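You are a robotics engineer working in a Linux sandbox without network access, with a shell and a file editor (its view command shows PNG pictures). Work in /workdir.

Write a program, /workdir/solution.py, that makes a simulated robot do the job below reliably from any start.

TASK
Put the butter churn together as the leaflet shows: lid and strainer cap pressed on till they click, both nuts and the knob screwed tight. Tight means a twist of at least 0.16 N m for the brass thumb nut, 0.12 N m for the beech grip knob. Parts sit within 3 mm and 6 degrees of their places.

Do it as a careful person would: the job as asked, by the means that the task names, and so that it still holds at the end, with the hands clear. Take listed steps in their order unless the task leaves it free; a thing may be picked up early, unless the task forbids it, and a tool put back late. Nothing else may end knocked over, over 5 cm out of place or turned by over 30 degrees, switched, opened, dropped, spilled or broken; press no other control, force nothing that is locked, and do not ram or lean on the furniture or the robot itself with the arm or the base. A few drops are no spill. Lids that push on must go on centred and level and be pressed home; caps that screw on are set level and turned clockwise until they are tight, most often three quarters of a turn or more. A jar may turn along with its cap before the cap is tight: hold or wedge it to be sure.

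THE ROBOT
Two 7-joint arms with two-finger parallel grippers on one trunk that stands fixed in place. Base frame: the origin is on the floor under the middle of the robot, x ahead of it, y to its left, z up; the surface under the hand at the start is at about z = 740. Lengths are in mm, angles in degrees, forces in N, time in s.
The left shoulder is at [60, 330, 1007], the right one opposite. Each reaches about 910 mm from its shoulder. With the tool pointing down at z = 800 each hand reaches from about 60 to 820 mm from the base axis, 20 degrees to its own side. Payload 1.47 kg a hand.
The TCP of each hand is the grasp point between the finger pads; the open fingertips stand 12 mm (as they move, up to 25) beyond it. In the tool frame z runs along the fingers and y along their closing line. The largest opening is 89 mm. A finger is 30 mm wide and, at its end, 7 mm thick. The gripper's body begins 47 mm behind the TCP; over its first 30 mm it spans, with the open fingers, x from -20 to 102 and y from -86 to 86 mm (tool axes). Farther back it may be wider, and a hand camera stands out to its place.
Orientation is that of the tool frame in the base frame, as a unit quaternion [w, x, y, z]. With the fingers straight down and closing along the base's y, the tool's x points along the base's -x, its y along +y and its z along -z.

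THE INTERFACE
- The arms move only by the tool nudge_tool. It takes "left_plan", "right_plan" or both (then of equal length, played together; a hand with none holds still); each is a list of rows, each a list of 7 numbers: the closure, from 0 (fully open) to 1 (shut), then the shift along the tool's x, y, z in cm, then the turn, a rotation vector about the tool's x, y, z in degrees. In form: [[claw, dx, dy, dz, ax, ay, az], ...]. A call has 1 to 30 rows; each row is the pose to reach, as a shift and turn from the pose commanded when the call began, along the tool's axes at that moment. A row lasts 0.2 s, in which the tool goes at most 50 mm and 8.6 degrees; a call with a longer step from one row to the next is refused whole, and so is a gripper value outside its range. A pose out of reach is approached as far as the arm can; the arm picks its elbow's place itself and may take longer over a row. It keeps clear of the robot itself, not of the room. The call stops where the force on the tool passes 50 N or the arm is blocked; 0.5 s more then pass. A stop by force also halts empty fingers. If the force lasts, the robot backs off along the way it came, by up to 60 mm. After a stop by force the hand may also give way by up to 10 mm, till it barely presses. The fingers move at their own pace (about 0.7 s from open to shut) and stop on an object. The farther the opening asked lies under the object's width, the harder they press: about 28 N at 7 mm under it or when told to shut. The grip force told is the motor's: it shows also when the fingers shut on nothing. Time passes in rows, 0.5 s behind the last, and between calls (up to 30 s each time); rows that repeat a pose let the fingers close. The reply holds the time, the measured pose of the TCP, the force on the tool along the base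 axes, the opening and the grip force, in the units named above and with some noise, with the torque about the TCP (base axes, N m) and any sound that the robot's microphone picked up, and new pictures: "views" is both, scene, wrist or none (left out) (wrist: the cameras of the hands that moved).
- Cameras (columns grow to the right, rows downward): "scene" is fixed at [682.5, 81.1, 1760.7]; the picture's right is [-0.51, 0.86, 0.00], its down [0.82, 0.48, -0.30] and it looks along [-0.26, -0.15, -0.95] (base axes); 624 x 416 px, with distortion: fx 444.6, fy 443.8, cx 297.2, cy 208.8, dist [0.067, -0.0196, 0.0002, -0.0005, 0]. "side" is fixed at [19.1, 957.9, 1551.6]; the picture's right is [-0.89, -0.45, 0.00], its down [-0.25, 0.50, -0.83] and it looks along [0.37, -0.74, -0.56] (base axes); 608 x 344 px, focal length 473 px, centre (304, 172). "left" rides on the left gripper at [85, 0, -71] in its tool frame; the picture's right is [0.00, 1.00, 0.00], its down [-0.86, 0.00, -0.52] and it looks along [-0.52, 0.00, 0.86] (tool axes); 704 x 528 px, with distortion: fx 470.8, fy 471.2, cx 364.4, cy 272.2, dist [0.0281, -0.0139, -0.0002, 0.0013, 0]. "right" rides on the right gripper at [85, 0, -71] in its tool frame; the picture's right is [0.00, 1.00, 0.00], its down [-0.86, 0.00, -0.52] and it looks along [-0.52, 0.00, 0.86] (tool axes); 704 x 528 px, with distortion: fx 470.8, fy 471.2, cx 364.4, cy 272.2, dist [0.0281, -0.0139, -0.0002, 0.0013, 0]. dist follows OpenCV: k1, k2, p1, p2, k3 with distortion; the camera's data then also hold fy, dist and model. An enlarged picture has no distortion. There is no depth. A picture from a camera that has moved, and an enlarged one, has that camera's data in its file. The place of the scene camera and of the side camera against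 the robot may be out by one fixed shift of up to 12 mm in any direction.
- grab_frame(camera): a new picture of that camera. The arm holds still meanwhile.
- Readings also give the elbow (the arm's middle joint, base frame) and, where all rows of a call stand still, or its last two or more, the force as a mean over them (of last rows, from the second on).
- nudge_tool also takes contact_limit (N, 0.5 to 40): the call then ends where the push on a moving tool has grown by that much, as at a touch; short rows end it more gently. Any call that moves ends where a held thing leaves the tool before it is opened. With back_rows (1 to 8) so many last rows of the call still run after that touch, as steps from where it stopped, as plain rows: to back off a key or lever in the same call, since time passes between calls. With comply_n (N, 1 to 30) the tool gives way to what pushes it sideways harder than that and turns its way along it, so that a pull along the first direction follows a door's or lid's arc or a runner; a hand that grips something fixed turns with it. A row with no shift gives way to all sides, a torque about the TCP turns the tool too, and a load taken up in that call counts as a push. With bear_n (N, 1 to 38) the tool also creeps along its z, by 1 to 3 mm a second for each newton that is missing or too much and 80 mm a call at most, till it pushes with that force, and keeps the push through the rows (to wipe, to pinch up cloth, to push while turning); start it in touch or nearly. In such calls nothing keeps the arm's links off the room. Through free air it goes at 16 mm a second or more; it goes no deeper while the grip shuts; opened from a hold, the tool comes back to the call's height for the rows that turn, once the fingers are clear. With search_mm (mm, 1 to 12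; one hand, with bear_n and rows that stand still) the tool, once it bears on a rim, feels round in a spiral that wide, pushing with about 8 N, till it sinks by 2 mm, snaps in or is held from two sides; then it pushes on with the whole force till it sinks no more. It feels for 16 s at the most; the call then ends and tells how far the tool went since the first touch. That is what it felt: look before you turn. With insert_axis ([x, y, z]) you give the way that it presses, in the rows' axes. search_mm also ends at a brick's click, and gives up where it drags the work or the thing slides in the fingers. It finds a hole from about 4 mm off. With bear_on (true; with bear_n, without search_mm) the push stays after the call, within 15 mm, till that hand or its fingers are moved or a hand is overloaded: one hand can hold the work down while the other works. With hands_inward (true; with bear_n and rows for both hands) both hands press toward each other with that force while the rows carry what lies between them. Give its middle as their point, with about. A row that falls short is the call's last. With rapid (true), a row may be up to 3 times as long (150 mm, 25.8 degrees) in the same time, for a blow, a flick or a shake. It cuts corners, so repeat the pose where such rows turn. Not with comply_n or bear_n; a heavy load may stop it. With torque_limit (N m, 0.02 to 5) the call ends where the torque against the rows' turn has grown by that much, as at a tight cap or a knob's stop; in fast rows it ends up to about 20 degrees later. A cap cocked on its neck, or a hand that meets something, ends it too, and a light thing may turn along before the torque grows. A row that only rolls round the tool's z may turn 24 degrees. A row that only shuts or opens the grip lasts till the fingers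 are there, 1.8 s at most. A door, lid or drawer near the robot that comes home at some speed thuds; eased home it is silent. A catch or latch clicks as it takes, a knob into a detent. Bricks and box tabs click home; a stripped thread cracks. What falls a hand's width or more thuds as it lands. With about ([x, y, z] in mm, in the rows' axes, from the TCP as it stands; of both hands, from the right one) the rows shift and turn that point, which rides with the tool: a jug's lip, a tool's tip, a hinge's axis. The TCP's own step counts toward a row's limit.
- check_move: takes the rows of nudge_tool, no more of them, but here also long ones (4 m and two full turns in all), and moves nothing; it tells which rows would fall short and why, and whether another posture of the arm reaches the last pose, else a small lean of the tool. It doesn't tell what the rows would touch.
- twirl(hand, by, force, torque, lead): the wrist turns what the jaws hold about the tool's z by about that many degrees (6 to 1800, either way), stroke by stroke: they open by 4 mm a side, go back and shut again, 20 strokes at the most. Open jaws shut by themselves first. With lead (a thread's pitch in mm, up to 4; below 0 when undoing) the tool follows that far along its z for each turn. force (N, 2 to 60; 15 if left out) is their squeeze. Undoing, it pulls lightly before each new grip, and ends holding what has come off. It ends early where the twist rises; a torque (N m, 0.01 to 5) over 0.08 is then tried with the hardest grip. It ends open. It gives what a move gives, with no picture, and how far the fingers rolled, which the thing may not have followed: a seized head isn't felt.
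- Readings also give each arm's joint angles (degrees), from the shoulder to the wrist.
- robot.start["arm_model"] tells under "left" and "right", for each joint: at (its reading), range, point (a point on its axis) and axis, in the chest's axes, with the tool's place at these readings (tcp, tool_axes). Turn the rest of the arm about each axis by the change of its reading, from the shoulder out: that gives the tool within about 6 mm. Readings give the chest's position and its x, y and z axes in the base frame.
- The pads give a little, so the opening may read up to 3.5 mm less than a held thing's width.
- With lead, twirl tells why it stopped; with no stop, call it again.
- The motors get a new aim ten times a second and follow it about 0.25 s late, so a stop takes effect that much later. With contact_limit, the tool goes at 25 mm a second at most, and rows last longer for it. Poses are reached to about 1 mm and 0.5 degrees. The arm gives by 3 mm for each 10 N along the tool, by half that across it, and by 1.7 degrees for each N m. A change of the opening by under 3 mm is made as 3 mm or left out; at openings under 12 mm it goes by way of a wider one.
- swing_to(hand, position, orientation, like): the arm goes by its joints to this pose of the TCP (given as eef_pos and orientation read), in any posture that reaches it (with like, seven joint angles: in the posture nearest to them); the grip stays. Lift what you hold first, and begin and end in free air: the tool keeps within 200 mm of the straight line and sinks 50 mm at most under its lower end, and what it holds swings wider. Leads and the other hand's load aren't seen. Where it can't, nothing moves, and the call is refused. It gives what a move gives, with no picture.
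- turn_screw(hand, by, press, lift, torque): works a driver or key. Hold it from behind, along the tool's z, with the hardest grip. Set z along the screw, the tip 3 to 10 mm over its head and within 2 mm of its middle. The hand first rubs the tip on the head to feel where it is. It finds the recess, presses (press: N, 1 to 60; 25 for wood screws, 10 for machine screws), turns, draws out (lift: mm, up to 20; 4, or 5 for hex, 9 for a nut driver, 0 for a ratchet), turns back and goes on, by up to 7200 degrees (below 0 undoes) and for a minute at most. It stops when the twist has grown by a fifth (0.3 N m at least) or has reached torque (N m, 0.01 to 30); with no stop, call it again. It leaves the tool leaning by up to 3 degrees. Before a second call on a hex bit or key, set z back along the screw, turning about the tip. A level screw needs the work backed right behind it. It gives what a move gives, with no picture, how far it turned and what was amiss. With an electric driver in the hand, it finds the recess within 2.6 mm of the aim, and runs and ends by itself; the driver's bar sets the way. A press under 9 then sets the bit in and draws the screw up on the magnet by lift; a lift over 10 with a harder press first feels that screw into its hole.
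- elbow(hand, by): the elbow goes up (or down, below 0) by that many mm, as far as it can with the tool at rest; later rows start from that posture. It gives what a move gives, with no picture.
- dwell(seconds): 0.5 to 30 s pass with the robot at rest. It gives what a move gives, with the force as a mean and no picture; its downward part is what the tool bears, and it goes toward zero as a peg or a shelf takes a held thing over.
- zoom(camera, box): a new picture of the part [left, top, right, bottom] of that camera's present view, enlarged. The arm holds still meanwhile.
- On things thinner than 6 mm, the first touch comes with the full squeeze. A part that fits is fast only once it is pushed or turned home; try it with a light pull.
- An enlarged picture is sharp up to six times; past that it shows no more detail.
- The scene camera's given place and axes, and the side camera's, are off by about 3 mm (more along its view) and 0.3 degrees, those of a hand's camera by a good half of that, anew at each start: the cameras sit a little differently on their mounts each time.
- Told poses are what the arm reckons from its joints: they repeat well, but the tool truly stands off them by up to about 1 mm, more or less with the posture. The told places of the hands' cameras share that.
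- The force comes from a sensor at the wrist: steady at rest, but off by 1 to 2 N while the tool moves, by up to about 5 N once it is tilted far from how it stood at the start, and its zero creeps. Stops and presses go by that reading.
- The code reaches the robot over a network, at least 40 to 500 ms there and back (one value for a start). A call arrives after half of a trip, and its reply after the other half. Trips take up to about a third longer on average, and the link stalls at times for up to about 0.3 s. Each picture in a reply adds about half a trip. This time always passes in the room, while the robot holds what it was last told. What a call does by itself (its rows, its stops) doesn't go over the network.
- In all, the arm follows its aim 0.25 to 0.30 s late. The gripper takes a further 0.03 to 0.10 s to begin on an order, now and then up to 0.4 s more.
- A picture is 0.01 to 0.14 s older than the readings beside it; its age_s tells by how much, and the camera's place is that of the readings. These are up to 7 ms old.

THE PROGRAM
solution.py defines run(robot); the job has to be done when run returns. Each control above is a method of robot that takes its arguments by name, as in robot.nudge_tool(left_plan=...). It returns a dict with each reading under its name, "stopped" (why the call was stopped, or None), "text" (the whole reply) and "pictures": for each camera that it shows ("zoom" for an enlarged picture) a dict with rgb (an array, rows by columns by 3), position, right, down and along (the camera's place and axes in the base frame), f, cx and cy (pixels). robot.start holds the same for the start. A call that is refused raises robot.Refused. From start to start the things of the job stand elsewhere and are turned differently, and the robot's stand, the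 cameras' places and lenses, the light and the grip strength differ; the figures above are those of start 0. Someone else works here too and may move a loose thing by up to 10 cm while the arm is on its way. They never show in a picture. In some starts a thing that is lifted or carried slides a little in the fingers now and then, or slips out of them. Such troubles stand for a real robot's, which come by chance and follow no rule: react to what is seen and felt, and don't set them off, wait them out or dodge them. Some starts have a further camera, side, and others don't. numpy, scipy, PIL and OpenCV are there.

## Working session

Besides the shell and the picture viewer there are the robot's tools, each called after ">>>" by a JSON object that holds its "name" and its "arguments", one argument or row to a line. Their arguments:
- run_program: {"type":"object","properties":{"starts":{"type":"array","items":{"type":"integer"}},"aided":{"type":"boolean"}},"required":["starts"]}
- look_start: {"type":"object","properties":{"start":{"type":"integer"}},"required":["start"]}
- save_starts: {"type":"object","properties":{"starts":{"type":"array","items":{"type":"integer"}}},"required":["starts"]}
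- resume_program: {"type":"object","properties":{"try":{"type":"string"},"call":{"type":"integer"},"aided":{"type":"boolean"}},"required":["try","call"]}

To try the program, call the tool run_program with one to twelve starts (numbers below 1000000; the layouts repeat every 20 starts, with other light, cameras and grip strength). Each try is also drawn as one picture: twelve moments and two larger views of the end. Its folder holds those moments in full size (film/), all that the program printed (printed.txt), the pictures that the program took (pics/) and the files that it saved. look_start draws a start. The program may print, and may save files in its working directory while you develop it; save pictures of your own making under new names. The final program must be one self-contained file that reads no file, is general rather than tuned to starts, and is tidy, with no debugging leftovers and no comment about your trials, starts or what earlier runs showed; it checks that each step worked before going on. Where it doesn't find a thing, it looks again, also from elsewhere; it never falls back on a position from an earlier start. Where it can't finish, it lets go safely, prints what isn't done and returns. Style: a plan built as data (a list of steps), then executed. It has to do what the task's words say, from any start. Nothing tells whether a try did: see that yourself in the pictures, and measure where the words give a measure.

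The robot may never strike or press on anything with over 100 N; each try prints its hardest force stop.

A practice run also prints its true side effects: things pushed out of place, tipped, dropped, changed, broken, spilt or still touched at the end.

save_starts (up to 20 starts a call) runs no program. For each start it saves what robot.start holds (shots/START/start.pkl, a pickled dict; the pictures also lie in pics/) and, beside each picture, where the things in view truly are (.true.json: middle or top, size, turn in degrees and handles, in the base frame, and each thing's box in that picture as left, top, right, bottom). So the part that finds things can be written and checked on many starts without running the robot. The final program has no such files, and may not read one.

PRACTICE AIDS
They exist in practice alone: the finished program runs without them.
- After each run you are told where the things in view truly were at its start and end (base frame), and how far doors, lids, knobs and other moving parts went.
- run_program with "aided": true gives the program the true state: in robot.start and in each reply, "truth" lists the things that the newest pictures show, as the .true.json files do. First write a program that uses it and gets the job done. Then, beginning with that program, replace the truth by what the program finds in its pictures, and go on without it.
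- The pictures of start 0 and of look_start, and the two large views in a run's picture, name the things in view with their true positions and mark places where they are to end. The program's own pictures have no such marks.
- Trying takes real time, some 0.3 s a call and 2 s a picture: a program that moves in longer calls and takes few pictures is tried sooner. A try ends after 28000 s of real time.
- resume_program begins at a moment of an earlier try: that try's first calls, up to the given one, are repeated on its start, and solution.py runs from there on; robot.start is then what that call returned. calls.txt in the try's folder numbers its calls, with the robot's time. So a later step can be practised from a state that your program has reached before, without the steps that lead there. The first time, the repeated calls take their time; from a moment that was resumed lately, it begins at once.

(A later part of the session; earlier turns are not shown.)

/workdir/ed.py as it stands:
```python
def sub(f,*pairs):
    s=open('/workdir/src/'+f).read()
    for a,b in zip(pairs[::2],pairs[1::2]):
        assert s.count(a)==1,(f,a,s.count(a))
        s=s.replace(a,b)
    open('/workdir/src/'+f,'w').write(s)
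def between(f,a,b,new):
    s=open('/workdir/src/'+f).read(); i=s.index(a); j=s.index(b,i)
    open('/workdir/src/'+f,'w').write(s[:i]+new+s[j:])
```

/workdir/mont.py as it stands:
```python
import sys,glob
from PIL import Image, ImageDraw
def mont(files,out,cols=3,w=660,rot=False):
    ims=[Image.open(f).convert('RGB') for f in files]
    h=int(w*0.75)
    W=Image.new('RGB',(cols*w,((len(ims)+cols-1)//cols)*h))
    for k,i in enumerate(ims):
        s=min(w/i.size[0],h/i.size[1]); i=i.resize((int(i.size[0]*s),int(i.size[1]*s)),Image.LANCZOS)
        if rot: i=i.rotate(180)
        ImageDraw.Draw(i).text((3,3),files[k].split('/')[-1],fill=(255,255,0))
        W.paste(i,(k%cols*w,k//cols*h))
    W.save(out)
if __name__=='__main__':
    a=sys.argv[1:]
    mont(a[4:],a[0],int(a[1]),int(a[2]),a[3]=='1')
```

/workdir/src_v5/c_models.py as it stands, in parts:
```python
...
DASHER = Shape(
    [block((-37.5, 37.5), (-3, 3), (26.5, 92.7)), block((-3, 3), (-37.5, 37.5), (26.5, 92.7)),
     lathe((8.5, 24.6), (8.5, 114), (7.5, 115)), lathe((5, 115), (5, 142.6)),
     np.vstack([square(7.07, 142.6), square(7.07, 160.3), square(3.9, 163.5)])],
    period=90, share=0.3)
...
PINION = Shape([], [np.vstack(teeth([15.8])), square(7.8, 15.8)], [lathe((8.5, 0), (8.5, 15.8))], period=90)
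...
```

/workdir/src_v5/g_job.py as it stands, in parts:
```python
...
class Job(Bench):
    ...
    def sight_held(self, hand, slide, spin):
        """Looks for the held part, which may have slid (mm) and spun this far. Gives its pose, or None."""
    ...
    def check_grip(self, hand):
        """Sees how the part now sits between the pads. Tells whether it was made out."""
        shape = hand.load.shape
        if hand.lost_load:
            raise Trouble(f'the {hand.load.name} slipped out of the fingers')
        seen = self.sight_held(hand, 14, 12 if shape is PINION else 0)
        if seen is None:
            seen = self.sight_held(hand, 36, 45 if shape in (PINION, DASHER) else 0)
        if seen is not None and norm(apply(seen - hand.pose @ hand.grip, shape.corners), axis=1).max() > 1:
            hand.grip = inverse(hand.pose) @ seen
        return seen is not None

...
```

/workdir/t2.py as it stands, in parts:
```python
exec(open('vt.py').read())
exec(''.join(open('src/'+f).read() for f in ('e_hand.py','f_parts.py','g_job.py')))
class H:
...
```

```bash
cd /workdir; grep -l "swing_to was refused" runs/*/printed.txt; for r in $(grep -l "swing_to was refused" runs/*/printed.txt); do d=$(basename $(dirname $r)); echo == $d; ./lg $d 260 | grep -B2 -A3 "swing_to was refused" | cut -c1-230; done | head -90; sed -n 232,240p runs/059_start207/calls.txt
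```

```text
runs/041_start2/printed.txt
runs/041_start6/printed.txt
runs/048_start11/printed.txt
runs/059_start207/printed.txt
== 041_start2
 499 684 SHORT right goal [316.3 228.8 1085. -150. 0. ] at [415.3 81. 1100.6 -160.5 0.3] J [175. -39. -93. 75. -40. 99. 54.] clock: 683.6 | left_eef_pos: [390.4, 340.3, 1085.2] | left_orientation: [0.001, 0.985, -0.172, -0.001] | 
 500 684 right [] ['right hand out of reach, approached as far as the arm can: row 1 (row 1: joint 1 at its end (1 is at the shoulder); short by 35.0 mm and 2.0 degrees)'] [413.9 81.8 1100.3 -160.5 0.3] F [-0.4 -0.2 0. ] w 53.7 J 
 500 684 PRINT Trouble: swing_to was refused: it found no way there; nothing moved.
 504 693 right swing_to ['hand', 'position', 'orientation', 'like'] [] [389.3 -340.2 1084. -159.8 -0.2] F [-0.4 -0.4 0.4] w 53.1 J [37. -34. -28. 124. -15. 87. -6.]
 508 700 found lid 0.66 [509.2 39.7 870.6 -87.3 0. ] TRUE [509.7 39.5 870. -87. 0. ]
 509 700 found rest 0.86 [691.3 -305.5 741.6 112.5 0. ] 
--
1636 1943 SHORT left goal [519.3 73.6 1056.3 272.4 0.1] at [466.6 219.3 1054.6 196.4 0.6] J [62. 44. -88. 82. -136. -94. 175.] clock: 1943.2 | left_eef_pos: [466.9, 218.8, 1054.6] | left_orientation: [0.001, 0.99, 0.144, 0.004] | 
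1637 1944 left [] ['left hand out of reach, approached as far as the arm can: row 1 (row 1: joint 6, 7 at its end (1 is at the shoulder); short by 15.0 mm and 7.0 degrees)'] [466.6 219.1 1054.6 196.4 0.6] F [0.6 -0.3 0.2] w 29.7 J
1637 1944 PRINT Trouble: swing_to was refused: it found no way there; nothing moved.
1643 1954 found lid 0.84 [509.2 38.8 870.3 -87.1 0. ] TRUE [510.7 39.5 870. -87. 0. ]
1644 1954 found block 0.63 [493.3 228.2 737.9 64.4 0. ] TRUE [493. 228. 740. -115. 0.]
1644 1954 STEP put_on ('knob',)
--
1677 2014 SHORT left goal [519.4 72.9 1055.9 272.6 0.1] at [468.6 215.7 1054. 196.1 0.6] J [61. 44. -88. 81. -136. -94. 176.] clock: 2014.5 | left_eef_pos: [469.2, 215.6, 1054.0] | left_orientation: [-0.001, 0.99, 0.14, 0.004] | l
1678 2015 left [] ['left hand out of reach, approached as far as the arm can: row 1 (row 1: joint 6, 7 at its end (1 is at the shoulder); short by 15.0 mm and 7.0 degrees)'] [468.5 215.8 1054. 196.1 0.6] F [0.4 0.3 0. ] w 29.7 J [
1678 2015 PRINT Trouble: swing_to was refused: it found no way there; nothing moved.
1684 2026 found lid 0.85 [509.2 38.9 870.1 -87.1 0. ] TRUE [510.7 39.5 870. -87. 0. ]
1685 2026 found block 0.65 [493.5 228.4 737.4 64.4 0. ] TRUE [493. 228. 740. -115. 0.]
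1685 2026 STEP put_on ('knob',)
--
1718 2084 SHORT left goal [519.3 72.9 1056.5 272.4 -0. ] at [468.3 216.8 1054.7 195.6 0.5] J [61. 44. -88. 80. -135. -95. 175.] clock: 2084.3 | left_eef_pos: [469.0, 216.4, 1054.8] | left_orientation: [0.0, 0.991, 0.136, 0.003] | 
1719 2085 left [] ['left hand out of reach, approached as far as the arm can: row 1 (row 1: joint 6, 7 at its end (1 is at the shoulder); short by 15.0 mm and 7.0 degrees)'] [468.3 216.9 1054.7 196. 0.5] F [0.8 -0.3 0.1] w 30.0 J 
1719 2085 PRINT Trouble: swing_to was refused: it found no way there; nothing moved.
1725 2096 found lid 0.85 [509.1 38.9 870. -87.2 0. ] TRUE [510.7 39.5 870. -87. 0. ]
1726 2096 found block 0.65 [493.4 228.3 737.2 64.4 0. ] TRUE [493. 228. 740. -115. 0.]
1726 2096 STEP put_on ('knob',)
--
1759 2155 SHORT left goal [519.4 73.4 1056.1 273. 0.1] at [468.5 215.9 1054.4 195.9 0.4] J [61. 43. -86. 80. -137. -94. 176.] clock: 2154.7 | left_eef_pos: [468.8, 215.1, 1054.7] | left_orientation: [0.0, 0.99, 0.138, 0.003] | lef
1760 2156 left [] ['left hand out of reach, approached as far as the arm can: row 1 (row 1: joint 6, 7 at its end (1 is at the shoulder); short by 15.0 mm and 7.0 degrees)'] [468.1 216.3 1053.3 195.9 0.4] F [0.5 0.1 0.1] w 29.7 J 
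1760 2156 PRINT Trouble: swing_to was refused: it found no way there; nothing moved.
1760 2156 GIVEUP ('knob',)
1760 2156 free_spot [440.2 299.8 795.5 150.1 0.1]
1763 2164 left ['contact_limit'] touch[] [440.3 299.4 795.9 150. -0.2] F [0.5 -0.4 0.7] w 29.7 J [50. 40. -62. 117. -134. -52. 111.]
== 041_start6
1959 2340 SHORT left goal [488.5 -0.3 1033.6 269.8 0. ] at [484. 219.5 1032.9 198.6 -0. ] J [58. 48. -88. 81. -131. -95. 175.] clock: 2339.6 | left_eef_pos: [483.6, 219.6, 1033.3] | left_orientation: [0.001, 0.987, 0.162, 0.001] |
1960 2340 left [] ['left hand out of reach, approached as far as the arm can: row 1 (row 1: joint 6, 7 at its end (1 is at the shoulder); short by 21.0 mm and 7.0 degrees)'] [483.4 219.3 1031.9 199.2 -0. ] F [0. 0.2 -0.9] w 22.9 J
1960 2340 PRINT Trouble: swing_to was refused: it found no way there; nothing moved.
1966 2351 found lid 0.80 [523.5 -13.5 869.9 -90.2 0. ] TRUE [522.9 -12.5 870. -89. 0. ]
1967 2351 found block 0.80 [413.2 183.4 740.9 35.6 0. ] TRUE [411. 182. 740. -54. 0.]
1968 2351 found knob 0.79 [587.2 374. 741.5 -0.3 0. ] TRUE [584. 373. 740. -66. 0.]
--
2011 2418 SHORT left goal [488.1 1.1 1034.9 269.8 -0. ] at [483.8 223.4 1034. 199.3 -0.1] J [58. 48. -88. 81. -131. -95. 175.] clock: 2418.4 | left_eef_pos: [482.9, 223.5, 1034.0] | left_orientation: [0.001, 0.986, 0.168, 0.0] | l
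2012 2419 left [] ['left hand out of reach, approached as far as the arm can: row 1 (row 1: joint 6, 7 at its end (1 is at the shoulder); short by 21.0 mm and 7.0 degrees)'] [482.8 222.8 1033.1 199.7 -0.1] F [0. 0. -0.9] w 22.9 J 
2012 2419 PRINT Trouble: swing_to was refused: it found no way there; nothing moved.
2018 2430 found lid 0.81 [523.1 -13.5 869.9 -90.1 0. ] TRUE [522.9 -12.5 870. -89. 0. ]
2019 2430 found block 0.80 [412.8 183.3 740.7 35.6 0. ] TRUE [411. 182. 740. -54. 0.]
2020 2430 found knob 0.80 [586.7 373.8 741.6 -0.4 0. ] TRUE [584. 373. 740. -66. 0.]
--
2064 2499 SHORT left goal [488.2 -0.2 1034. 269.9 0.2] at [484.9 225.5 1034. 199.8 0.1] J [58. 49. -89. 81. -131. -95. 175.] clock: 2498.6 | left_eef_pos: [484.2, 225.4, 1033.7] | left_orientation: [0.002, 0.985, 0.172, 0.002] | l
2065 2500 left [] ['left hand out of reach, approached as far as the arm can: row 1 (row 1: joint 6, 7 at its end (1 is at the shoulder); short by 24.0 mm and 7.0 degrees)'] [483.9 225.3 1033.2 200.2 0.1] F [0. 0. -0.6] w 22.9 J [
2065 2500 PRINT Trouble: swing_to was refused: it found no way there; nothing moved.
2065 2500 GIVEUP ('strainer cap',)
2065 2500 free_spot [479.5 380.3 771.2 149.9 0.2]
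2068 2508 left ['contact_limit'] touch[] [480.1 380.8 771.7 149.7 0.2] F [0. -0.1 -0.5] w 22.9 J [32. 49. -59. 108. -127. -55. 98.]
== 048_start11
 388 658 choose strainer cap tilt 97 [-8.7, -2.8, 4.1, 11.8] [394.2 280.4 768.9 144.5 45. ]
 391 670 PRINT Trouble: the fingers shut to 0 mm on the strainer cap.
 399 685 PRINT Trouble: swing_to was refused: it found no way there; nothing moved.
 402 693 left swing_to ['hand', 'position', 'orientation', 'like'] [] [389.8 339.6 1085.3 159.9 -0.1] F [-0.5 -1. 0.1] w 10.0 J [28. -32. -22. 124. -11. 86. -10.]
 406 700 found lid 0.81 [528.4 53.3 870.1 -87.2 0. ] TRUE [529.7 54.5 870. -87. 0. ]
 407 700 found block 0.52 [448.4 203.9 740.9 60.1 0. ] TRUE [452. 206. 740. -120. 0.]
== 059_start207
 231 364 sight lid 0.87 [514.1 24. 871.1 -90.8 0. ] 
 232 364 sight first nut 0.86 [489.3 -28.9 957.8 29.1 0.4] 
 236 371 PRINT Trouble: swing_to was refused: it found no way there; nothing moved.
 239 378 right swing_to ['hand', 'position', 'orientation', 'like'] [] [391.1 -339.9 1085.1 -160.1 0.2] F [0.1 0.1 0.4] w 31.6 J [37. -34. -28. 124. -15. 87. -6.]
 244 385 found lid 0.65 [512.7 24.8 871.2 -90.2 0. ] 
 245 385 found rest 0.71 [615.3 -311.7 740.5 70.3 0. ] 
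232 364.3 s zoom
233 365.8 s nudge_tool
234 367.2 s nudge_tool
235 370.0 s nudge_tool
236 371.2 s nudge_tool
237 372.4 s nudge_tool
238 373.6 s nudge_tool
239 377.9 s swing_to
240 381.1 s nudge_tool
```

```bash
cd /workdir; python3 - <<'E'
from ed import *
sub('g_job.py',"""        seen = self.sight_held(hand, 14, 12 if shape is PINION else 0)
        if seen is None:
            seen = self.sight_held(hand, 36, 45 if shape in (PINION, DASHER) else 0)
""","""        spins = shape in (PINION, DASHER)
        seen = self.sight_held(hand, 14, 12 if spins else 0)
        if seen is None:
            seen = self.sight_held(hand, 36, 45 if spins else 0)
""")
E
./build.sh dev
```

```text
(no output)
```

>>> {"name": "run_program", "arguments": {
  "starts": [213,214,215,216,217,218]
}}

```text
start 213: the program ran to its end; ended at 1160 s after 621 calls; force stops 0; side effects: none; picture: runs/060_start213/film.png
truly, at the start (base frame, mm): glass churn jar middle [472.0, 1.0, 811.0], turned -102.0 degrees; beech dasher middle [432.0, 173.0, 828.0], turned -40.0 degrees; brass washer middle [568.0, -307.0, 755.0], turned -75.0 degrees; brass pinion middle [474.0, -163.0, 748.0], turned -82.0 degrees; crank wheel middle [612.0, -100.0, 795.0], turned -71.0 degrees; red bearing bar middle [393.0, -208.0, 749.0], turned 10.0 degrees; red churn lid middle [608.0, 239.0, 786.0], turned -86.0 degrees; brass thumb nut middle [660.0, -193.0, 748.0], turned -93.0 degrees; brass thumb nut middle [480.0, -208.0, 748.0], turned -59.0 degrees; white strainer cap middle [338.0, 229.0, 748.0], turned -78.0 degrees; beech grip knob middle [499.0, 351.0, 768.0], turned -92.0 degrees; dasher block middle [432.0, 173.0, 753.0], turned -60.0 degrees
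truly, at the end (base frame, mm): glass churn jar middle [473.0, 1.0, 811.0], turned -102.0 degrees; beech dasher middle [473.0, 1.0, 830.0], turned 0.0 degrees; brass washer middle [473.0, 1.0, 892.0], turned 2.0 degrees; brass pinion middle [473.0, 1.0, 901.0], turned 90.0 degrees; crank wheel middle [475.0, -67.0, 925.0], turned 5.0 degrees; red bearing bar middle [475.0, -52.0, 951.0], turned -88.0 degrees; red churn lid middle [473.0, -4.0, 917.0], turned -88.0 degrees; brass thumb nut middle [499.0, -52.0, 960.0], turned 81.0 degrees; brass thumb nut middle [451.0, -53.0, 960.0], turned -83.0 degrees; white strainer cap middle [437.0, 13.0, 895.0], turned 75.0 degrees; beech grip knob middle [484.0, 35.0, 914.0], turned -122.0 degrees; dasher block middle [432.0, 174.0, 753.0], turned -60.0 degrees; washer rest middle [568.0, -307.0, 747.0], turned -75.0 degrees
Trouble: the knob is not found.
The churn is put together.

start 214: the program ran to its end; ended at 1134 s after 590 calls; force stops 0; side effects: none; picture: runs/060_start214/film.png
truly, at the start (base frame, mm): glass churn jar middle [539.0, 22.0, 811.0], turned -68.0 degrees; beech dasher middle [396.0, 138.0, 828.0], turned -76.0 degrees; brass washer middle [662.0, -297.0, 755.0], turned -70.0 degrees; brass pinion middle [377.0, -32.0, 748.0], turned -84.0 degrees; crank wheel middle [520.0, -130.0, 795.0], turned -91.0 degrees; red bearing bar middle [451.0, -273.0, 749.0], turned -12.0 degrees; red churn lid middle [621.0, 202.0, 786.0], turned -95.0 degrees; brass thumb nut middle [410.0, -175.0, 748.0], turned -59.0 degrees; brass thumb nut middle [633.0, -218.0, 748.0], turned -55.0 degrees; white strainer cap middle [424.0, 345.0, 748.0], turned -105.0 degrees; beech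 grip knob middle [653.0, 364.0, 768.0], turned -52.0 degrees; dasher block middle [396.0, 138.0, 753.0], turned -96.0 degrees
truly, at the end (base frame, mm): glass churn jar middle [545.0, 23.0, 811.0], turned -67.0 degrees; beech dasher middle [544.0, 23.0, 830.0], turned -93.0 degrees; brass washer middle [545.0, 23.0, 892.0], turned -119.0 degrees; brass pinion middle [545.0, 23.0, 901.0], turned -93.0 degrees; crank wheel middle [544.0, -44.0, 925.0], turned 177.0 degrees; red bearing bar middle [544.0, -30.0, 951.0], turned -92.0 degrees; red churn lid middle [545.0, 18.0, 917.0], turned -91.0 degrees; brass thumb nut middle [568.0, -30.0, 960.0], turned -98.0 degrees; brass thumb nut middle [520.0, -29.0, 960.0], turned -85.0 degrees; white strainer cap middle [510.0, 38.0, 895.0], turned 29.0 degrees; beech grip knob middle [557.0, 57.0, 914.0], turned 73.0 degrees; dasher block middle [395.0, 139.0, 753.0], turned -96.0 degrees; washer rest middle [662.0, -297.0, 747.0], turned -70.0 degrees
Trouble: the washer slipped out of the fingers.
The churn is put together.

start 215: the program ran to its end; ended at 1173 s after 587 calls; force stops 0; side effects: none; picture: runs/060_start215/film.png
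truly, at the start (base frame, mm): glass churn jar middle [483.0, 38.0, 811.0], turned -60.0 degrees; beech dasher middle [380.0, 205.0, 828.0], turned -46.0 degrees; brass washer middle [513.0, -336.0, 755.0], turned -72.0 degrees; brass pinion middle [468.0, -94.0, 748.0], turned -85.0 degrees; crank wheel middle [565.0, -119.0, 795.0], turned -82.0 degrees; red bearing bar middle [374.0, -104.0, 749.0], turned -27.0 degrees; red churn lid middle [615.0, 227.0, 786.0], turned -103.0 degrees; brass thumb nut middle [645.0, -206.0, 748.0], turned -100.0 degrees; brass thumb nut middle [563.0, -263.0, 748.0], turned -87.0 degrees; white strainer cap middle [419.0, 294.0, 748.0], turned -125.0 degrees; beech grip knob middle [497.0, 218.0, 768.0], turned -117.0 degrees; dasher block middle [380.0, 205.0, 753.0], turned -66.0 degrees; washer rest middle [513.0, -336.0, 747.0], turned -72.0 degrees
truly, at the end (base frame, mm): glass churn jar middle [483.0, 38.0, 811.0], turned -60.0 degrees; beech dasher middle [483.0, 38.0, 830.0], turned -1.0 degrees; brass washer middle [483.0, 38.0, 892.0], turned 1.0 degrees; brass pinion middle [483.0, 38.0, 901.0], turned 179.0 degrees; crank wheel middle [485.0, -30.0, 925.0], turned 1.0 degrees; red bearing bar middle [485.0, -15.0, 951.0], turned 91.0 degrees; red churn lid middle [483.0, 33.0, 917.0], turned -88.0 degrees; brass thumb nut middle [508.0, -14.0, 960.0], turned -168.0 degrees; brass thumb nut middle [461.0, -16.0, 960.0], turned -122.0 degrees; white strainer cap middle [448.0, 51.0, 895.0], turned -78.0 degrees; beech grip knob middle [494.0, 72.0, 914.0], turned 8.0 degrees; dasher block middle [380.0, 205.0, 753.0], turned -66.0 degrees; washer rest middle [513.0, -336.0, 747.0], turned -72.0 degrees
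Trouble: the pinion is not between the fingers.
The churn is put together.

start 216: the program ran to its end; ended at 1191 s after 587 calls; force stops 0; side effects: none; picture: runs/060_start216/film.png
truly, at the start (base frame, mm): glass churn jar middle [542.0, 25.0, 811.0], turned -96.0 degrees; beech dasher middle [494.0, 226.0, 828.0], turned -64.0 degrees; brass washer middle [639.0, -344.0, 755.0], turned -54.0 degrees; brass pinion middle [388.0, -42.0, 748.0], turned -111.0 degrees; crank wheel middle [619.0, -204.0, 795.0], turned -81.0 degrees; red bearing bar middle [442.0, -246.0, 749.0], turned -13.0 degrees; red churn lid middle [635.0, 276.0, 786.0], turned -90.0 degrees; brass thumb nut middle [410.0, -146.0, 748.0], turned -56.0 degrees; brass thumb nut middle [414.0, -349.0, 748.0], turned -98.0 degrees; white strainer cap middle [408.0, 225.0, 748.0], turned -86.0 degrees; beech grip knob middle [478.0, 389.0, 768.0], turned -87.0 degrees; dasher block middle [494.0, 226.0, 753.0], turned -84.0 degrees; washer rest middle [639.0, -344.0, 747.0], turned -54.0 degrees
truly, at the end (base frame, mm): glass churn jar middle [543.0, 26.0, 811.0], turned -94.0 degrees; beech dasher middle [543.0, 26.0, 830.0], turned 1.0 degrees; brass washer middle [544.0, 26.0, 892.0], turned 14.0 degrees; brass pinion middle [543.0, 26.0, 901.0], turned -89.0 degrees; crank wheel middle [545.0, -42.0, 925.0], turned 2.0 degrees; red bearing bar middle [545.0, -27.0, 951.0], turned -89.0 degrees; red churn lid middle [543.0, 21.0, 917.0], turned -89.0 degrees; brass thumb nut middle [521.0, -27.0, 960.0], turned -93.0 degrees; brass thumb nut middle [569.0, -26.0, 960.0], turned -138.0 degrees; white strainer cap middle [508.0, 39.0, 895.0], turned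 66.0 degrees; beech grip knob middle [554.0, 60.0, 914.0], turned 37.0 degrees; dasher block middle [494.0, 226.0, 753.0], turned -84.0 degrees; washer rest middle [639.0, -344.0, 747.0], turned -54.0 degrees
The churn is put together.

start 217: the program ran to its end; ended at 1064 s after 553 calls; force stops 0; side effects: none; picture: runs/060_start217/film.png
truly, at the start (base frame, mm): glass churn jar middle [486.0, 7.0, 811.0], turned -78.0 degrees; beech dasher middle [425.0, 166.0, 828.0], turned -49.0 degrees; brass washer middle [502.0, -362.0, 755.0], turned -55.0 degrees; brass pinion middle [337.0, -48.0, 748.0], turned -96.0 degrees; crank wheel middle [634.0, -108.0, 795.0], turned -105.0 degrees; red bearing bar middle [508.0, -167.0, 749.0], turned 36.0 degrees; red churn lid middle [606.0, 162.0, 786.0], turned -83.0 degrees; brass thumb nut middle [440.0, -149.0, 748.0], turned -77.0 degrees; brass thumb nut middle [637.0, -232.0, 748.0], turned -83.0 degrees; white strainer cap middle [352.0, 255.0, 748.0], turned -120.0 degrees; beech grip knob middle [576.0, 315.0, 768.0], turned -82.0 degrees; dasher block middle [425.0, 166.0, 753.0], turned -69.0 degrees; washer rest middle [502.0, -362.0, 747.0], turned -55.0 degrees
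truly, at the end (base frame, mm): glass churn jar middle [487.0, 7.0, 811.0], turned -78.0 degrees; beech dasher middle [487.0, 7.0, 830.0], turned 0.0 degrees; brass washer middle [487.0, 8.0, 892.0], turned 28.0 degrees; brass pinion middle [487.0, 7.0, 901.0], turned -91.0 degrees; crank wheel middle [485.0, -60.0, 925.0], turned 170.0 degrees; red bearing bar middle [485.0, -46.0, 951.0], turned 88.0 degrees; red churn lid middle [486.0, 3.0, 917.0], turned -92.0 degrees; brass thumb nut middle [509.0, -46.0, 960.0], turned 35.0 degrees; brass thumb nut middle [461.0, -45.0, 960.0], turned -150.0 degrees; white strainer cap middle [452.0, 22.0, 895.0], turned 26.0 degrees; beech grip knob middle [500.0, 41.0, 914.0], turned 42.0 degrees; washer rest middle [502.0, -362.0, 747.0], turned -55.0 degrees; dasher block middle [425.0, 166.0, 753.0], turned -69.0 degrees
The churn is put together.

start 218: the program ran to its end; ended at 1104 s after 564 calls; force stops 0; side effects: none; picture: runs/060_start218/film.png
truly, at the start (base frame, mm): glass churn jar middle [516.0, 3.0, 811.0], turned -110.0 degrees; beech dasher middle [376.0, 170.0, 828.0], turned -91.0 degrees; brass washer middle [673.0, -317.0, 755.0], turned -118.0 degrees; brass pinion middle [336.0, -38.0, 748.0], turned -85.0 degrees; crank wheel middle [625.0, -166.0, 795.0], turned -126.0 degrees; red bearing bar middle [348.0, -217.0, 749.0], turned -9.0 degrees; red churn lid middle [608.0, 218.0, 786.0], turned -80.0 degrees; brass thumb nut middle [452.0, -283.0, 748.0], turned -81.0 degrees; brass thumb nut middle [493.0, -268.0, 748.0], turned -95.0 degrees; white strainer cap middle [567.0, 323.0, 748.0], turned -107.0 degrees; beech grip knob middle [439.0, 378.0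, 768.0], turned -80.0 degrees; dasher block middle [376.0, 170.0, 753.0], turned -111.0 degrees
truly, at the end (base frame, mm): glass churn jar middle [517.0, 4.0, 811.0], turned -111.0 degrees; beech dasher middle [517.0, 4.0, 830.0], turned -95.0 degrees; brass washer middle [517.0, 4.0, 892.0], turned -14.0 degrees; brass pinion middle [517.0, 4.0, 901.0], turned -6.0 degrees; crank wheel middle [517.0, -64.0, 925.0], turned 3.0 degrees; red bearing bar middle [517.0, -49.0, 951.0], turned -90.0 degrees; red churn lid middle [517.0, -1.0, 917.0], turned -90.0 degrees; brass thumb nut middle [541.0, -49.0, 960.0], turned -113.0 degrees; brass thumb nut middle [493.0, -49.0, 960.0], turned -136.0 degrees; white strainer cap middle [482.0, 18.0, 895.0], turned 29.0 degrees; beech grip knob middle [529.0, 38.0, 914.0], turned 43.0 degrees; dasher block middle [376.0, 170.0, 753.0], turned -111.0 degrees; washer rest middle [673.0, -317.0, 747.0], turned -118.0 degrees
The churn is put together.
```

```bash
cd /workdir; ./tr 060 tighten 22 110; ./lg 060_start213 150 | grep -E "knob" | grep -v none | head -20
```

```text
== 060_start213
 51 92 grip dasher 0.63 d [-0.1 -0.1 -0.1] [0.2 -0.7 1. ] SLID w 9.9 F 28.3 [472. 1.3 747.3 89.4 0.6] 
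 167 292 grip crank wheel 0.71 d [3.4 -0. 0.4] [0.1 3.9 -0. ] SLID w 15.5 F 27.8 [527.6 -12. 1007.5 93.9 93.9]
 287 536 tighten (0.29, 'F', 28.4, '-3 -4 -1 -2 -2 -4 -1 -1 -1 -3 -1 -1 -1 -3 -1 -1 -1 -2 -1 19 17 27 -1 -2')
 387 742 tighten (0.27, 'F', 28.1, '-2 -2 -2 -1 -1 -2 -2 -2 -2 -2 -2 -2 -1 10 8 -5 4 12 11 20 20 25 -1 -2')
 445 834 MISS knob 0.03 [494.3 351.3 740.2 1.5 0. ] 
 494 895 PRINT Trouble: the knob is not found.
 501 904 MISS knob 0.11 [483.4 34.8 881. -87.8 0.3] 
 602 1127 tighten (0.23, 'F', 27.7, '1 -1 0 -1 3 -1 1 0 -2 -1 0 0 -13 -1 -1 -1 -1 -1 11 13 16 22 0 -1')
 621 1160 PRINT The churn is put together.
== 060_start214
 117 202 SLIP washer [611.2 -160.8 1018.2 -138.4 0.4] nudge_tool
 117 202 right [] the held thing left the tool; ['heard: thud'] [611.2 -160.8 1018.2 -138.4 0.4]  w 0.0
 117 202 PRINT Trouble: the washer slipped out of the fingers.
 133 212 MISS washer 0.36 [540.8 21.7 888.7 -92.2 0.3] 
 239 416 grip bearing bar 0.94 d [0.3 0. 1. ] [-0. -0.3 0.1] SLID w 26.0 F 27.7 [537.5 -31.2 1007.7 87.8 0.5] 
 331 619 tighten (0.24, 'F', 27.8, '1 -2 0 1 1 -3 -1 -1 -1 -3 0 -1 0 -9 -1 -1 -1 -1 0 12 19 23 -1 -2')
 428 821 tighten (0.25, 'F', 28.0, '-2 0 1 0 0 1 -3 -2 -1 2 0 -1 -1 0 -1 -40 -6 9 10 20 19 24 -2 -2')
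 571 1101 tighten (0.2, 'F', 27.8, '-2 -2 -1 -4 -2 -2 -2 -4 -2 -2 -3 -4 -1 -2 -1 -10 -1 -2 -2 -1 -4 19 -2 -2')
 590 1134 PRINT The churn is put together.
== 060_start215
 52 98 grip dasher 0.70 d [-0.2 -0.2 -0.1] [0.3 -0.4 -0.1] SLID w 10.1 F 27.9 [482.7 37.3 748. 92. 0.3] 
 136 249 MISS pinion 0.49 [468. -96.4 740.3 5.4 0. ] 
 136 249 PRINT Trouble: the pinion is not between the fingers.
 191 353 grip crank wheel 0.68 d [-0.2 -0. 0. ] [0. -2.1 0. ] SLID w 15.7 F 27.9 [537. 25.7 997.3 -86. 88. ] 
 313 615 tighten (0.23, 'F', 28.0, '0 1 -1 1 0 0 -2 0 0 -1 0 -1 -1 0 0 -5 5 11 18 21 21 23 0 1')
 416 836 tighten (0.22, 'F', 28.1, '-2 -1 -1 -1 0 5 15 9 12 16 9 1 1 7 15 20 22 21 19 11 9 11 0 0')
 444 884 grip strainer cap 0.90 d [0.2 0.1 -0.7] [-0. 10.9 0. ] SLID w 22.7 F 27.8 [447.2 50.1 893.9 91. 11. ]
 445 887 lower_onto ('strainer cap', False, 'off', ([-0.2, 0.7, 33.1]), ([448.2, 48.4, 950.3, 302.1, 0.2]), ([
 568 1138 tighten (0.21, 'F', 28.4, '1 1 0 -3 1 2 0 4 1 0 0 -8 1 2 2 2 2 12 14 18 16 23 1 0')
 587 1173 PRINT The churn is put together.
== 060_start216
 324 640 tighten (0.22, 'F', 27.3, '15 18 -3 -2 -1 -1 3 1 -1 -4 16 21 16 13 11 12 7 1 -3 4 14 19 -2 -2')
 352 692 grip second nut 0.95 d [-0.3 0. -0.5] [0. -2.8 -0. ] SLID w 22.4 F 27.9 [565.6 -27.8 961.3 -30.8 2.8]
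 436 874 tighten (0.24, 'F', 27.7, '-1 17 13 11 9 7 2 -2 5 11 18 19 17 18 11 8 6 -2 -2 -2 -2 22 -3 -3')
 568 1154 tighten (0.21, 'F', 27.8, '1 0 0 0 0 -1 -1 -2 0 0 0 3 0 0 -2 -20 0 0 0 0 3 21 0 0')
 587 1190 PRINT The churn is put together.
== 060_start217
 177 306 grip crank wheel 0.78 d [-1.2 -0. -0.4] [0.1 -3.7 0. ] SLID w 15.7 F 28.2 [539.5 -3.8 996.4 -89.3 86.
 309 573 tighten (0.26, 'F', 28.3, '-1 -1 0 -1 -1 -2 -1 -1 13 16 19 19 12 19 14 9 5 6 3 11 18 25 -1 -2')
 399 771 tighten (0.23, 'F', 27.5, '-2 -4 -2 -1 -1 -4 -1 -1 -1 -3 -1 -1 -1 -1 -2 -1 -1 -1 -4 15 15 22 -2 -2')
 427 820 grip strainer cap 0.93 d [-0. 0. -0.1] [-0. 6.3 0. ] SLID w 22.7 F 28.4 [452.1 22. 894.7 148.9 6.5] 
 534 1031 tighten (0.19, 'F', 28.2, '-4 -2 -1 -1 1 -2 -2 -2 -1 0 -2 -2 -10 -3 -3 -2 -2 -6 8 9 13 17 -2 -3')
 553 1064 PRINT The churn is put together.
== 060_start218
 53 103 grip dasher 0.65 d [-0. 0. -0.2] [0. -0.5 2.2] SLID w 10.1 F 27.7 [518.5 2.9 749.9 88.1 0.3] 
 73 134 grip lid 0.82 d [-0. 0.2 3.8] [-0.6 0.8 -0. ] SLID w 25.9 F 27.2 [518. 123.2 948.9 -89.5 0.8] 
 79 149 grip lid 0.84 d [-0.1 -0.1 -0.3] [0.4 0. 0.1] SLID w 25.9 F 27.8 [518. 4.1 873.2 -89.3 0.2] 
 119 216 grip washer 0.85 d [0. 0. -2.9] [-0. 0.4 -0. ] SLID w 22.1 F 28.1 [516.4 3.7 961.5 165.6 0.7] 
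 169 303 grip crank wheel 0.70 d [-0.6 -0. -0.2] [0.1 -3.1 -0. ] SLID w 15.6 F 28.2 [570.6 -7.6 996.5 -87.2 87
 324 605 tighten (0.25, 'F', 28.1, '3 19 16 13 11 8 2 0 12 18 22 18 16 17 11 9 5 1 1 0 7 25 1 0')
 347 644 grip second nut 1.01 d [0.5 0. 1.3] [-0. -0.1 -0. ] SLID w 22.3 F 27.6 [540.8 -48.1 1005.9 -30.2 0.2]
 413 804 tighten (0.23, 'F', 28.0, '-1 1 -2 0 0 0 -2 0 0 1 -2 1 0 2 2 0 1 1 1 0 17 24 0 1')
 545 1071 tighten (0.21, 'F', 27.8, '-1 -4 -3 -3 -5 -6 -3 -3 -3 -2 -3 -3 -2 -5 -2 -3 -3 -3 -4 13 13 18 -3 -4')
 564 1104 PRINT The churn is put together.
 32 45 found knob 0.84 [499. 350.3 740.2 1.5 0. ] 
 440 823 STEP put_on ('knob',)
 440 823 choose knob tilt 0 [18.0] [499. 350.3 795.8 151.5 0. ]
 445 834 MISS knob 0.03 [494.3 351.3 740.2 1.5 0. ] 
 494 895 PRINT Trouble: the knob is not found.
 501 904 MISS knob 0.11 [483.4 34.8 881. -87.8 0.3] 
 502 904 found knob 0.15 0.83 [408.1 416.7 749.2 -30.7 80. ] 
 502 904 STEP put_on ('knob',)
 502 904 choose knob tilt 80 [18.0] [450.7 391.4 770.2 149.3 -25. ]
 505 915 found knob 0.09 0.85 0.83 0.83 0.83 0.83 [410.3 416.2 748.9 -30.8 80. ] 
 505 915 choose knob tilt 80 [18.0] [452.8 390.9 770. 149.2 -25. ]
 508 923 took knob w 29.5 drawn [0. 0. 0.]
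 520 951 choose knob tilt 0 [18.0] [420. 420. 795.6 240. 0. ]
 523 957 found knob 0.86 0.22 [419.2 419.4 740.5 -88.3 0. ] 
 523 957 choose knob tilt 0 [18.0] [419.2 419.4 796.1 241.7 0. ]
 526 962 sight knob 0.81 [419.2 419.6 740.8 -88. 0. ] 
 527 964 took knob w 29.5 drawn [0. 0. 0.]
 532 973 grip knob 0.83 d [0.1 -0. -0. ] [0.1 0. -0. ] at [1.1 0. 24. ] w 29.5 F 27.7 [483.3 34.9 944.9 -57.8 0.5] 
 537 981 grip knob 0.83 d [0.1 0. 0. ] [0. 0. -0.] at [1.1 0. 24. ] w 29.5 F 27.7 [483. 35.3 893.1 -57.8 0.1] 
 537 981 miss ('knob', ([-0.2, 0.4, 6.1]))
```

```bash
cd /workdir; ls runs/060_start213/film; ./lg 060_start213 170 | awk '$1>=387 && $1<=446' | grep -v touch; python3 mont.py /tmp/f.png 3 640 0 $(ls runs/060_start213/film/0[4-9]*)
```

```text
00_0s.png
01_34s.png
02_87s.png
03_121s.png
04_174s.png
05_280s.png
06_393s.png
07_605s.png
08_711s.png
09_834s.png
10_1027s.png
11_1160s.png
 387 742 tighten (0.27, 'F', 28.1, '-2 -2 -2 -1 -1 -2 -2 -2 -2 -2 -2 -2 -1 10 8 -5 4 12 11 20 20 25 -1 -2')
 392 749 sight lid 0.88 [472.5 1.5 871.7 -88.2 0. ] 
 393 749 sight second nut 0.81 [498.3 -50.9 952.8 -178.1 0.3] 
 396 756 STEP put_on ('strainer cap',)
 396 756 choose strainer cap tilt 0 [18.0] [338.1 228.6 771. 150.1 0. ]
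 401 766 sight strainer cap 0.99 [338.5 229.5 740.5 -0.6 0. ] 
 401 766 choose strainer cap tilt 0 [18.0] [338.5 229.5 771.5 149.4 0. ]
 404 770 sight strainer cap 0.94 [338.6 229.6 740.5 -0.8 0. ] 
 405 772 took strainer cap w 22.8 drawn [0. 0. 0.]
 410 784 grip strainer cap 0.96 d [0.2 0. -0.2] [-0. -0. 0.] at [0.3 -0. 25. ] w 22.8 F 28.2 [435.2 15. 941.9 151.7 0.3] 
 411 784 sight lid 0.97 [472.1 0.8 870.8 -88.2 0. ] 
 415 791 grip strainer cap 1.00 d [0.2 0. -0.1] [-0. -0. 0.] at [0.3 -0. 25. ] w 22.8 F 28.2 [436.8 13.4 888.3 151.7 0.3] 
 415 791 miss ('strainer cap', ([0.4, -0.5, 0.3]))
 415 791 lower_onto ('strainer cap', True, 'off', ([0.4, -0.5, 0.3]), ([436.9, 13. , 919.2, 301.7, -0.1]), ([-0.4, -0.2, 0.8]))
 419 796 sight lid 0.98 [472.1 0.6 870.7 -88.4 0. ] 
 420 796 sight strainer cap 0.99 [437. 13.4 888.4 151.6 0.3] 
 421 798 STEP press_home ('strainer cap', 0, 16, 385)
 435 817 left [] ['heard: snap'] [437.1 13.6 927.2 296.6 -0.1] F [-9.3 7. 27.4] w 0.0 J [19. 7. 22. 116. -4. 58. 159.]
 438 821 sight lid 0.95 [472.2 0.1 871. -88.1 0. ] 
 439 821 sight strainer cap 0.99 [436.7 12.9 887.6 151.9 0.4] 
 440 823 STEP put_on ('knob',)
 440 823 choose knob tilt 0 [18.0] [499. 350.3 795.8 151.5 0. ]
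 445 834 MISS knob 0.03 [494.3 351.3 740.2 1.5 0. ] 
```

View /tmp/f.png

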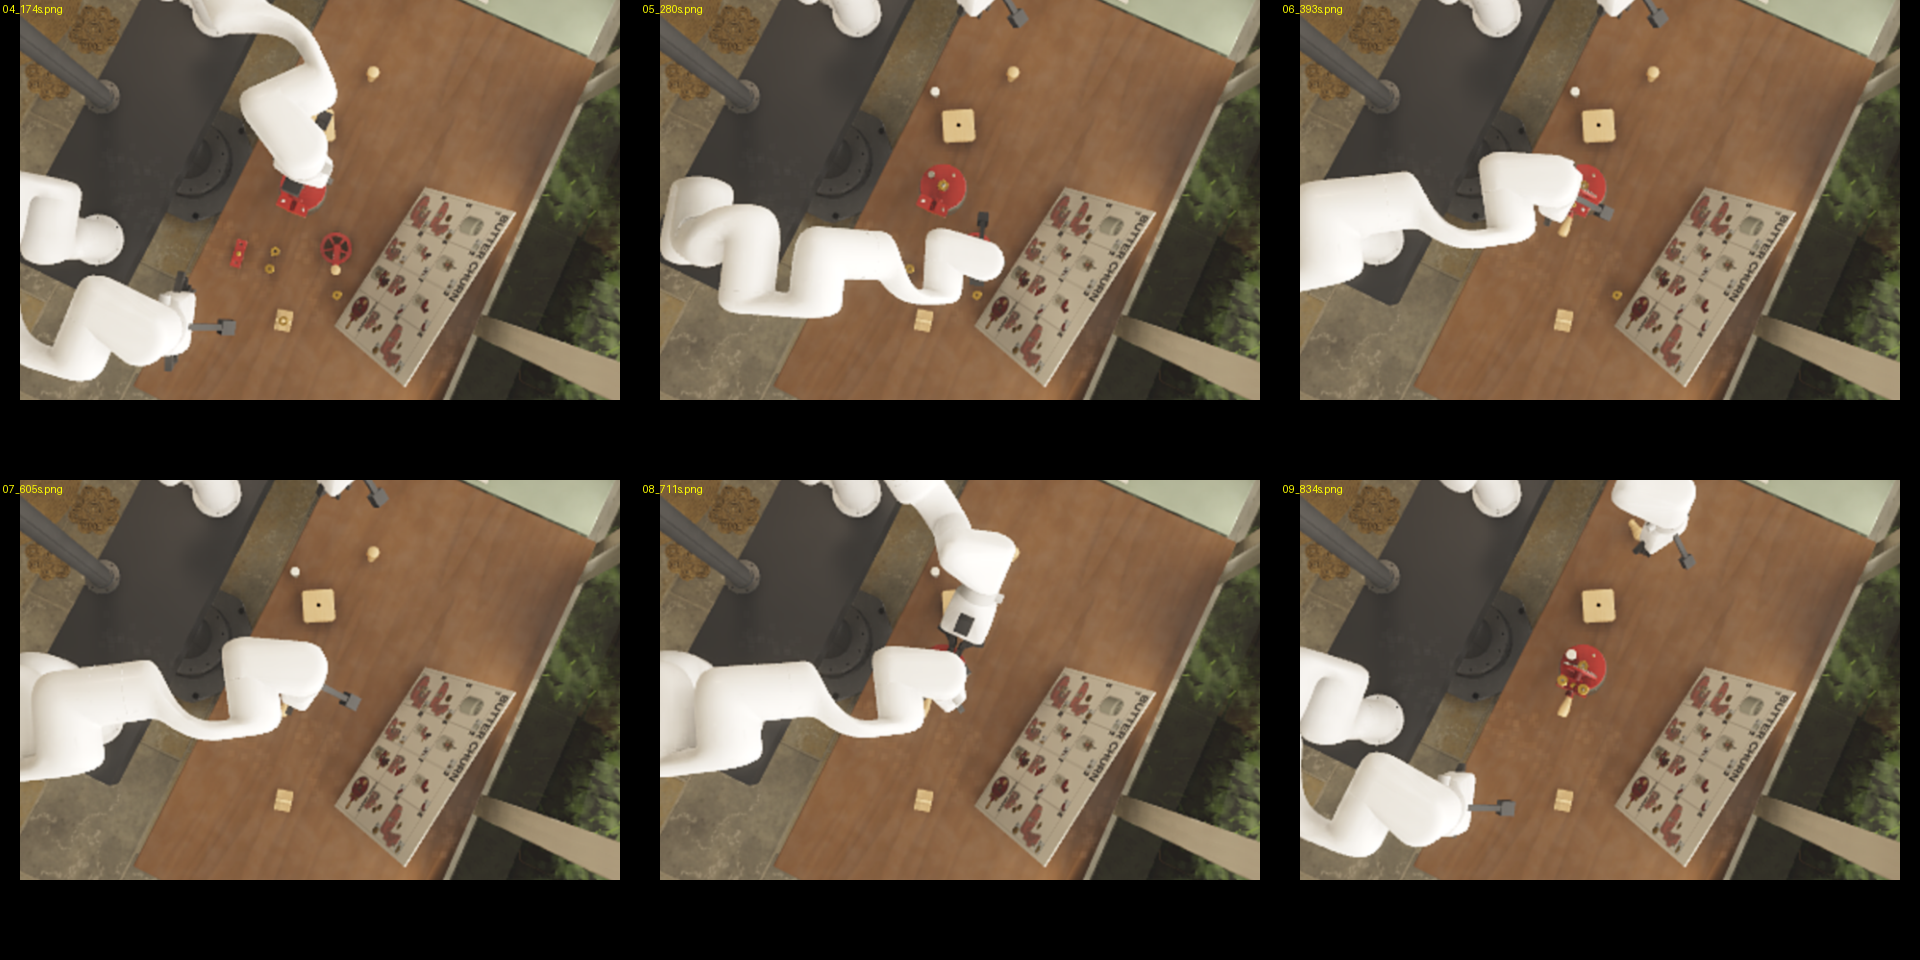

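```bash
cd /workdir; for d in runs/0{40,45,46,59,60}*; do echo -n "$(basename $d): "; grep -h "tighten" $d/log.txt | sed "s/.*tighten (\([0-9.]*\), 'F', \([0-9.]*\).*/\1@\2/" | tr '\n' ' '; echo; done; sed -n 1,12p runs/060_start214/printed.txt; ls runs/060_start214 | grep -v state
```

```text
040_start108: 0.19@21.3 0.22@21.8 0.21@22.5 
045_start200: 0.23@28.0 0.28@27.5 0.2@27.7 
045_start201: 0.23@27.8 0.24@27.5 0.19@28.4 
045_start202: 0.17@21.4 0.21@21.5 0.19@21.6 
045_start204: 0.23@27.7 0.24@27.9 0.2@27.9 
045_start205: 0.24@28.0 0.22@27.7 0.22@27.7 
045_start206: 0.23@28.1 0.25@27.8 0.2@28.0 
046_start202: 
059_start207: 0.23@27.7 0.24@28.1 0.2@28.0 
059_start208: 0.25@27.8 0.24@27.9 0.19@28.3 
059_start209: 0.23@23.8 0.25@23.9 0.18@23.4 
059_start210: 0.24@24.4 0.22@25.4 0.2@24.9 
059_start211: 0.24@27.6 0.22@28.1 0.2@28.1 
059_start212: 0.24@28.4 0.24@28.1 0.18@27.8 
060_start213: 0.29@28.4 0.27@28.1 0.23@27.7 
060_start214: 0.24@27.8 0.25@28.0 0.2@27.8 
060_start215: 0.23@28.0 0.22@28.1 0.21@28.4 
060_start216: 0.22@27.3 0.24@27.7 0.21@27.8 
060_start217: 0.26@28.3 0.23@27.5 0.19@28.2 
060_start218: 0.25@28.1 0.23@28.0 0.21@27.8 
Trouble: the washer slipped out of the fingers.
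The churn is put together.
calls.txt
film
film.png
log.txt
pics
printed.txt
solution.py
```

```bash
cd /workdir; grep -l Traceback runs/*/printed.txt | tr '\n' ' '; for f in $(grep -l Traceback runs/0[4-6]*/printed.txt); do echo $f; tail -3 $f | cut -c1-160; done; ./lr 060_start214 108 175 170
```

```text
runs/022_start15/printed.txt runs/026_start100/printed.txt runs/026_start103/printed.txt runs/030_start100/printed.txt runs/033_start0/printed.txt runs/033_start101/printed.txt runs/033_start102/printed.txt runs/033_start104/printed.txt runs/036_start3/printed.txt runs/036_start4/printed.txt runs/036_start5/printed.txt runs/036_start6/printed.txt runs/041_start1/printed.txt runs/041_start4/printed.txt runs/041_start5/printed.txt runs/043_start11/printed.txt runs/056_start15/printed.txt runs/041_start1/printed.txt
    return math.degrees(math.acos(min(1.0, pose[2, 2])))
                        ~~~~~~~~~^^^^^^^^^^^^^^^^^^^^^^
ValueError: math domain error
runs/041_start4/printed.txt
    return math.degrees(math.acos(min(1.0, pose[2, 2])))
                        ~~~~~~~~~^^^^^^^^^^^^^^^^^^^^^^
ValueError: math domain error
runs/041_start5/printed.txt
    return math.degrees(math.acos(min(1.0, pose[2, 2])))
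                        ~~~~~~~~~^^^^^^^^^^^^^^^^^^^^^^
ValueError: math domain error
runs/043_start11/printed.txt
    pose = self.parts[part.seat.base].pose @ part.seat.pose
           ~~~~~~~~~~~~~~~~~~~~~~~~~~~~~~~~^~~~~~~~~~~~~~~~
ValueError: matmul: Input operand 0 does not have enough dimensions (has 0, gufunc core with signature (n?,k),(k,m?)->(n?,m?) requires 1)
runs/056_start15/printed.txt
    return np.array(self.readings[f'{self.side}_{name}'], float)
                    ~~~~~~~~~~~~~^^^^^^^^^^^^^^^^^^^^^^^
KeyError: 'right_gripper_width'
 110 189 sight washer 0.88 [662.2 -296.8 753.8 110.6] 
 110 189 choose washer tilt 0 [18.0] [662.2 -296.8 776.3 -179.4]
 113 193 sight washer 0.89 [661.7 -296.8 753.1 110.5] 
 114 195 took washer w 22.0 drawn [0. 0.]
 117 202 SLIP washer [611.2 -160.8 1018.2 -138.4 0.4] nudge_tool
 117 202 right [] the held thing left the tool; ['heard: thud'] [611.2 -160.8 1018.2 -138.4 0.4] F [-0.8 0.6 -0.5] w 0.0 J [18. 20. -2. 83. 1. 77. -25.]
 117 202 PRINT Trouble: the washer slipped out of the fingers.
 126 212 found lid 0.57 [540.8 21.6 870.9 -92.2 0.2] 
 127 212 found crank wheel 0.87 [521.9 -118.2 739.6 -91.5] 
 128 212 found bearing bar 0.92 [452.7 -273.1 739.4 168.1] 
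 129 212 found rest 0.79 [662.9 -296.8 740.5 110.5] 
 130 212 found pinion 0.74 [379.9 -32.8 740. 6.2] 
 131 212 found first nut 0.87 [634.8 -217.8 740. -0.3] 
 132 212 found second nut 0.92 [412.7 -175.1 740. 0.3] 
 133 212 MISS washer 0.36 [540.8 21.7 888.7 -92.2 0.3] 
 134 212 none washer 0.12 0.14 [662.9 -296.8 754.5 110.5] 
 135 212 found washer 0.65 0.64 [624. -133.3 739.9 -148.8] 
 135 212 STEP put_on ('washer',)
 135 212 choose washer tilt 0 [18.0] [624. -133.3 762.4 -218.8]
 138 230 found washer 0.63 0.66 0.66 0.66 0.66 0.48 [623. -133.7 739.6 -148.6] 
 138 230 choose washer tilt 0 [18.0] [623. -133.7 762.1 -218.6]
 141 236 sight washer 0.77 [622.6 -133.4 739.3 -148.6] 
 142 238 took washer w 22.3 drawn [0. 0.]
 147 248 grip washer 0.87 d [0. 0. -0.1] [0. -0.1 -0. ] at [-0.5 0. 28.4] w 22.3 F 27.6 [540.4 21.6 958.8 -17.2 0.5] 
 148 248 sight lid 0.86 [539.3 22. 870.4 -92.5 0.2] 
 152 258 grip washer 0.78 d [-0. 0. -0.1] [0. 0.] at [-0.5 0. 28.4] w 22.3 F 28.1 [539.6 22.2 889.6 -17.2 0.5] 
 152 258 miss ('washer', ([0.2, 0.2, -0.5]))
 152 258 lower_onto ('washer', True, 'off', ([0.2, 0.2, -0.5]), ([539.5, 23. , 915.4, -87.4, -0.7]), ([-0.8, 0.1,]))
 156 263 sight lid 0.91 [539.1 22. 870.3 -92.5] 
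 157 263 sight washer 0.83 [539.4 21.8 888.9 -17.2 0.3] 
 158 265 STEP put_on ('pinion',)
 158 265 choose pinion tilt 0 [18.0] [379.9 -32.8 768.9 -113.8]
 163 273 sight pinion 0.93 [377.7 -32. 739.9 6.1] 
 163 273 choose pinion tilt 0 [18.0] [377.7 -32. 768.9 -113.9]
 166 278 sight pinion 0.86 [377.7 -31.6 740.5 6.] 
 167 280 took pinion w 23.2 drawn [0. 0.]
 172 288 grip pinion 0.74 d [-0. 0.1 -0.1] [0. -0.] at [0.1 -0. 24.9] w 23.2 F 27.7 [538.8 22.2 957.4 -1.7 0.2] 
 173 288 sight lid 0.82 [539.4 22. 870.1 -92.5] 
```

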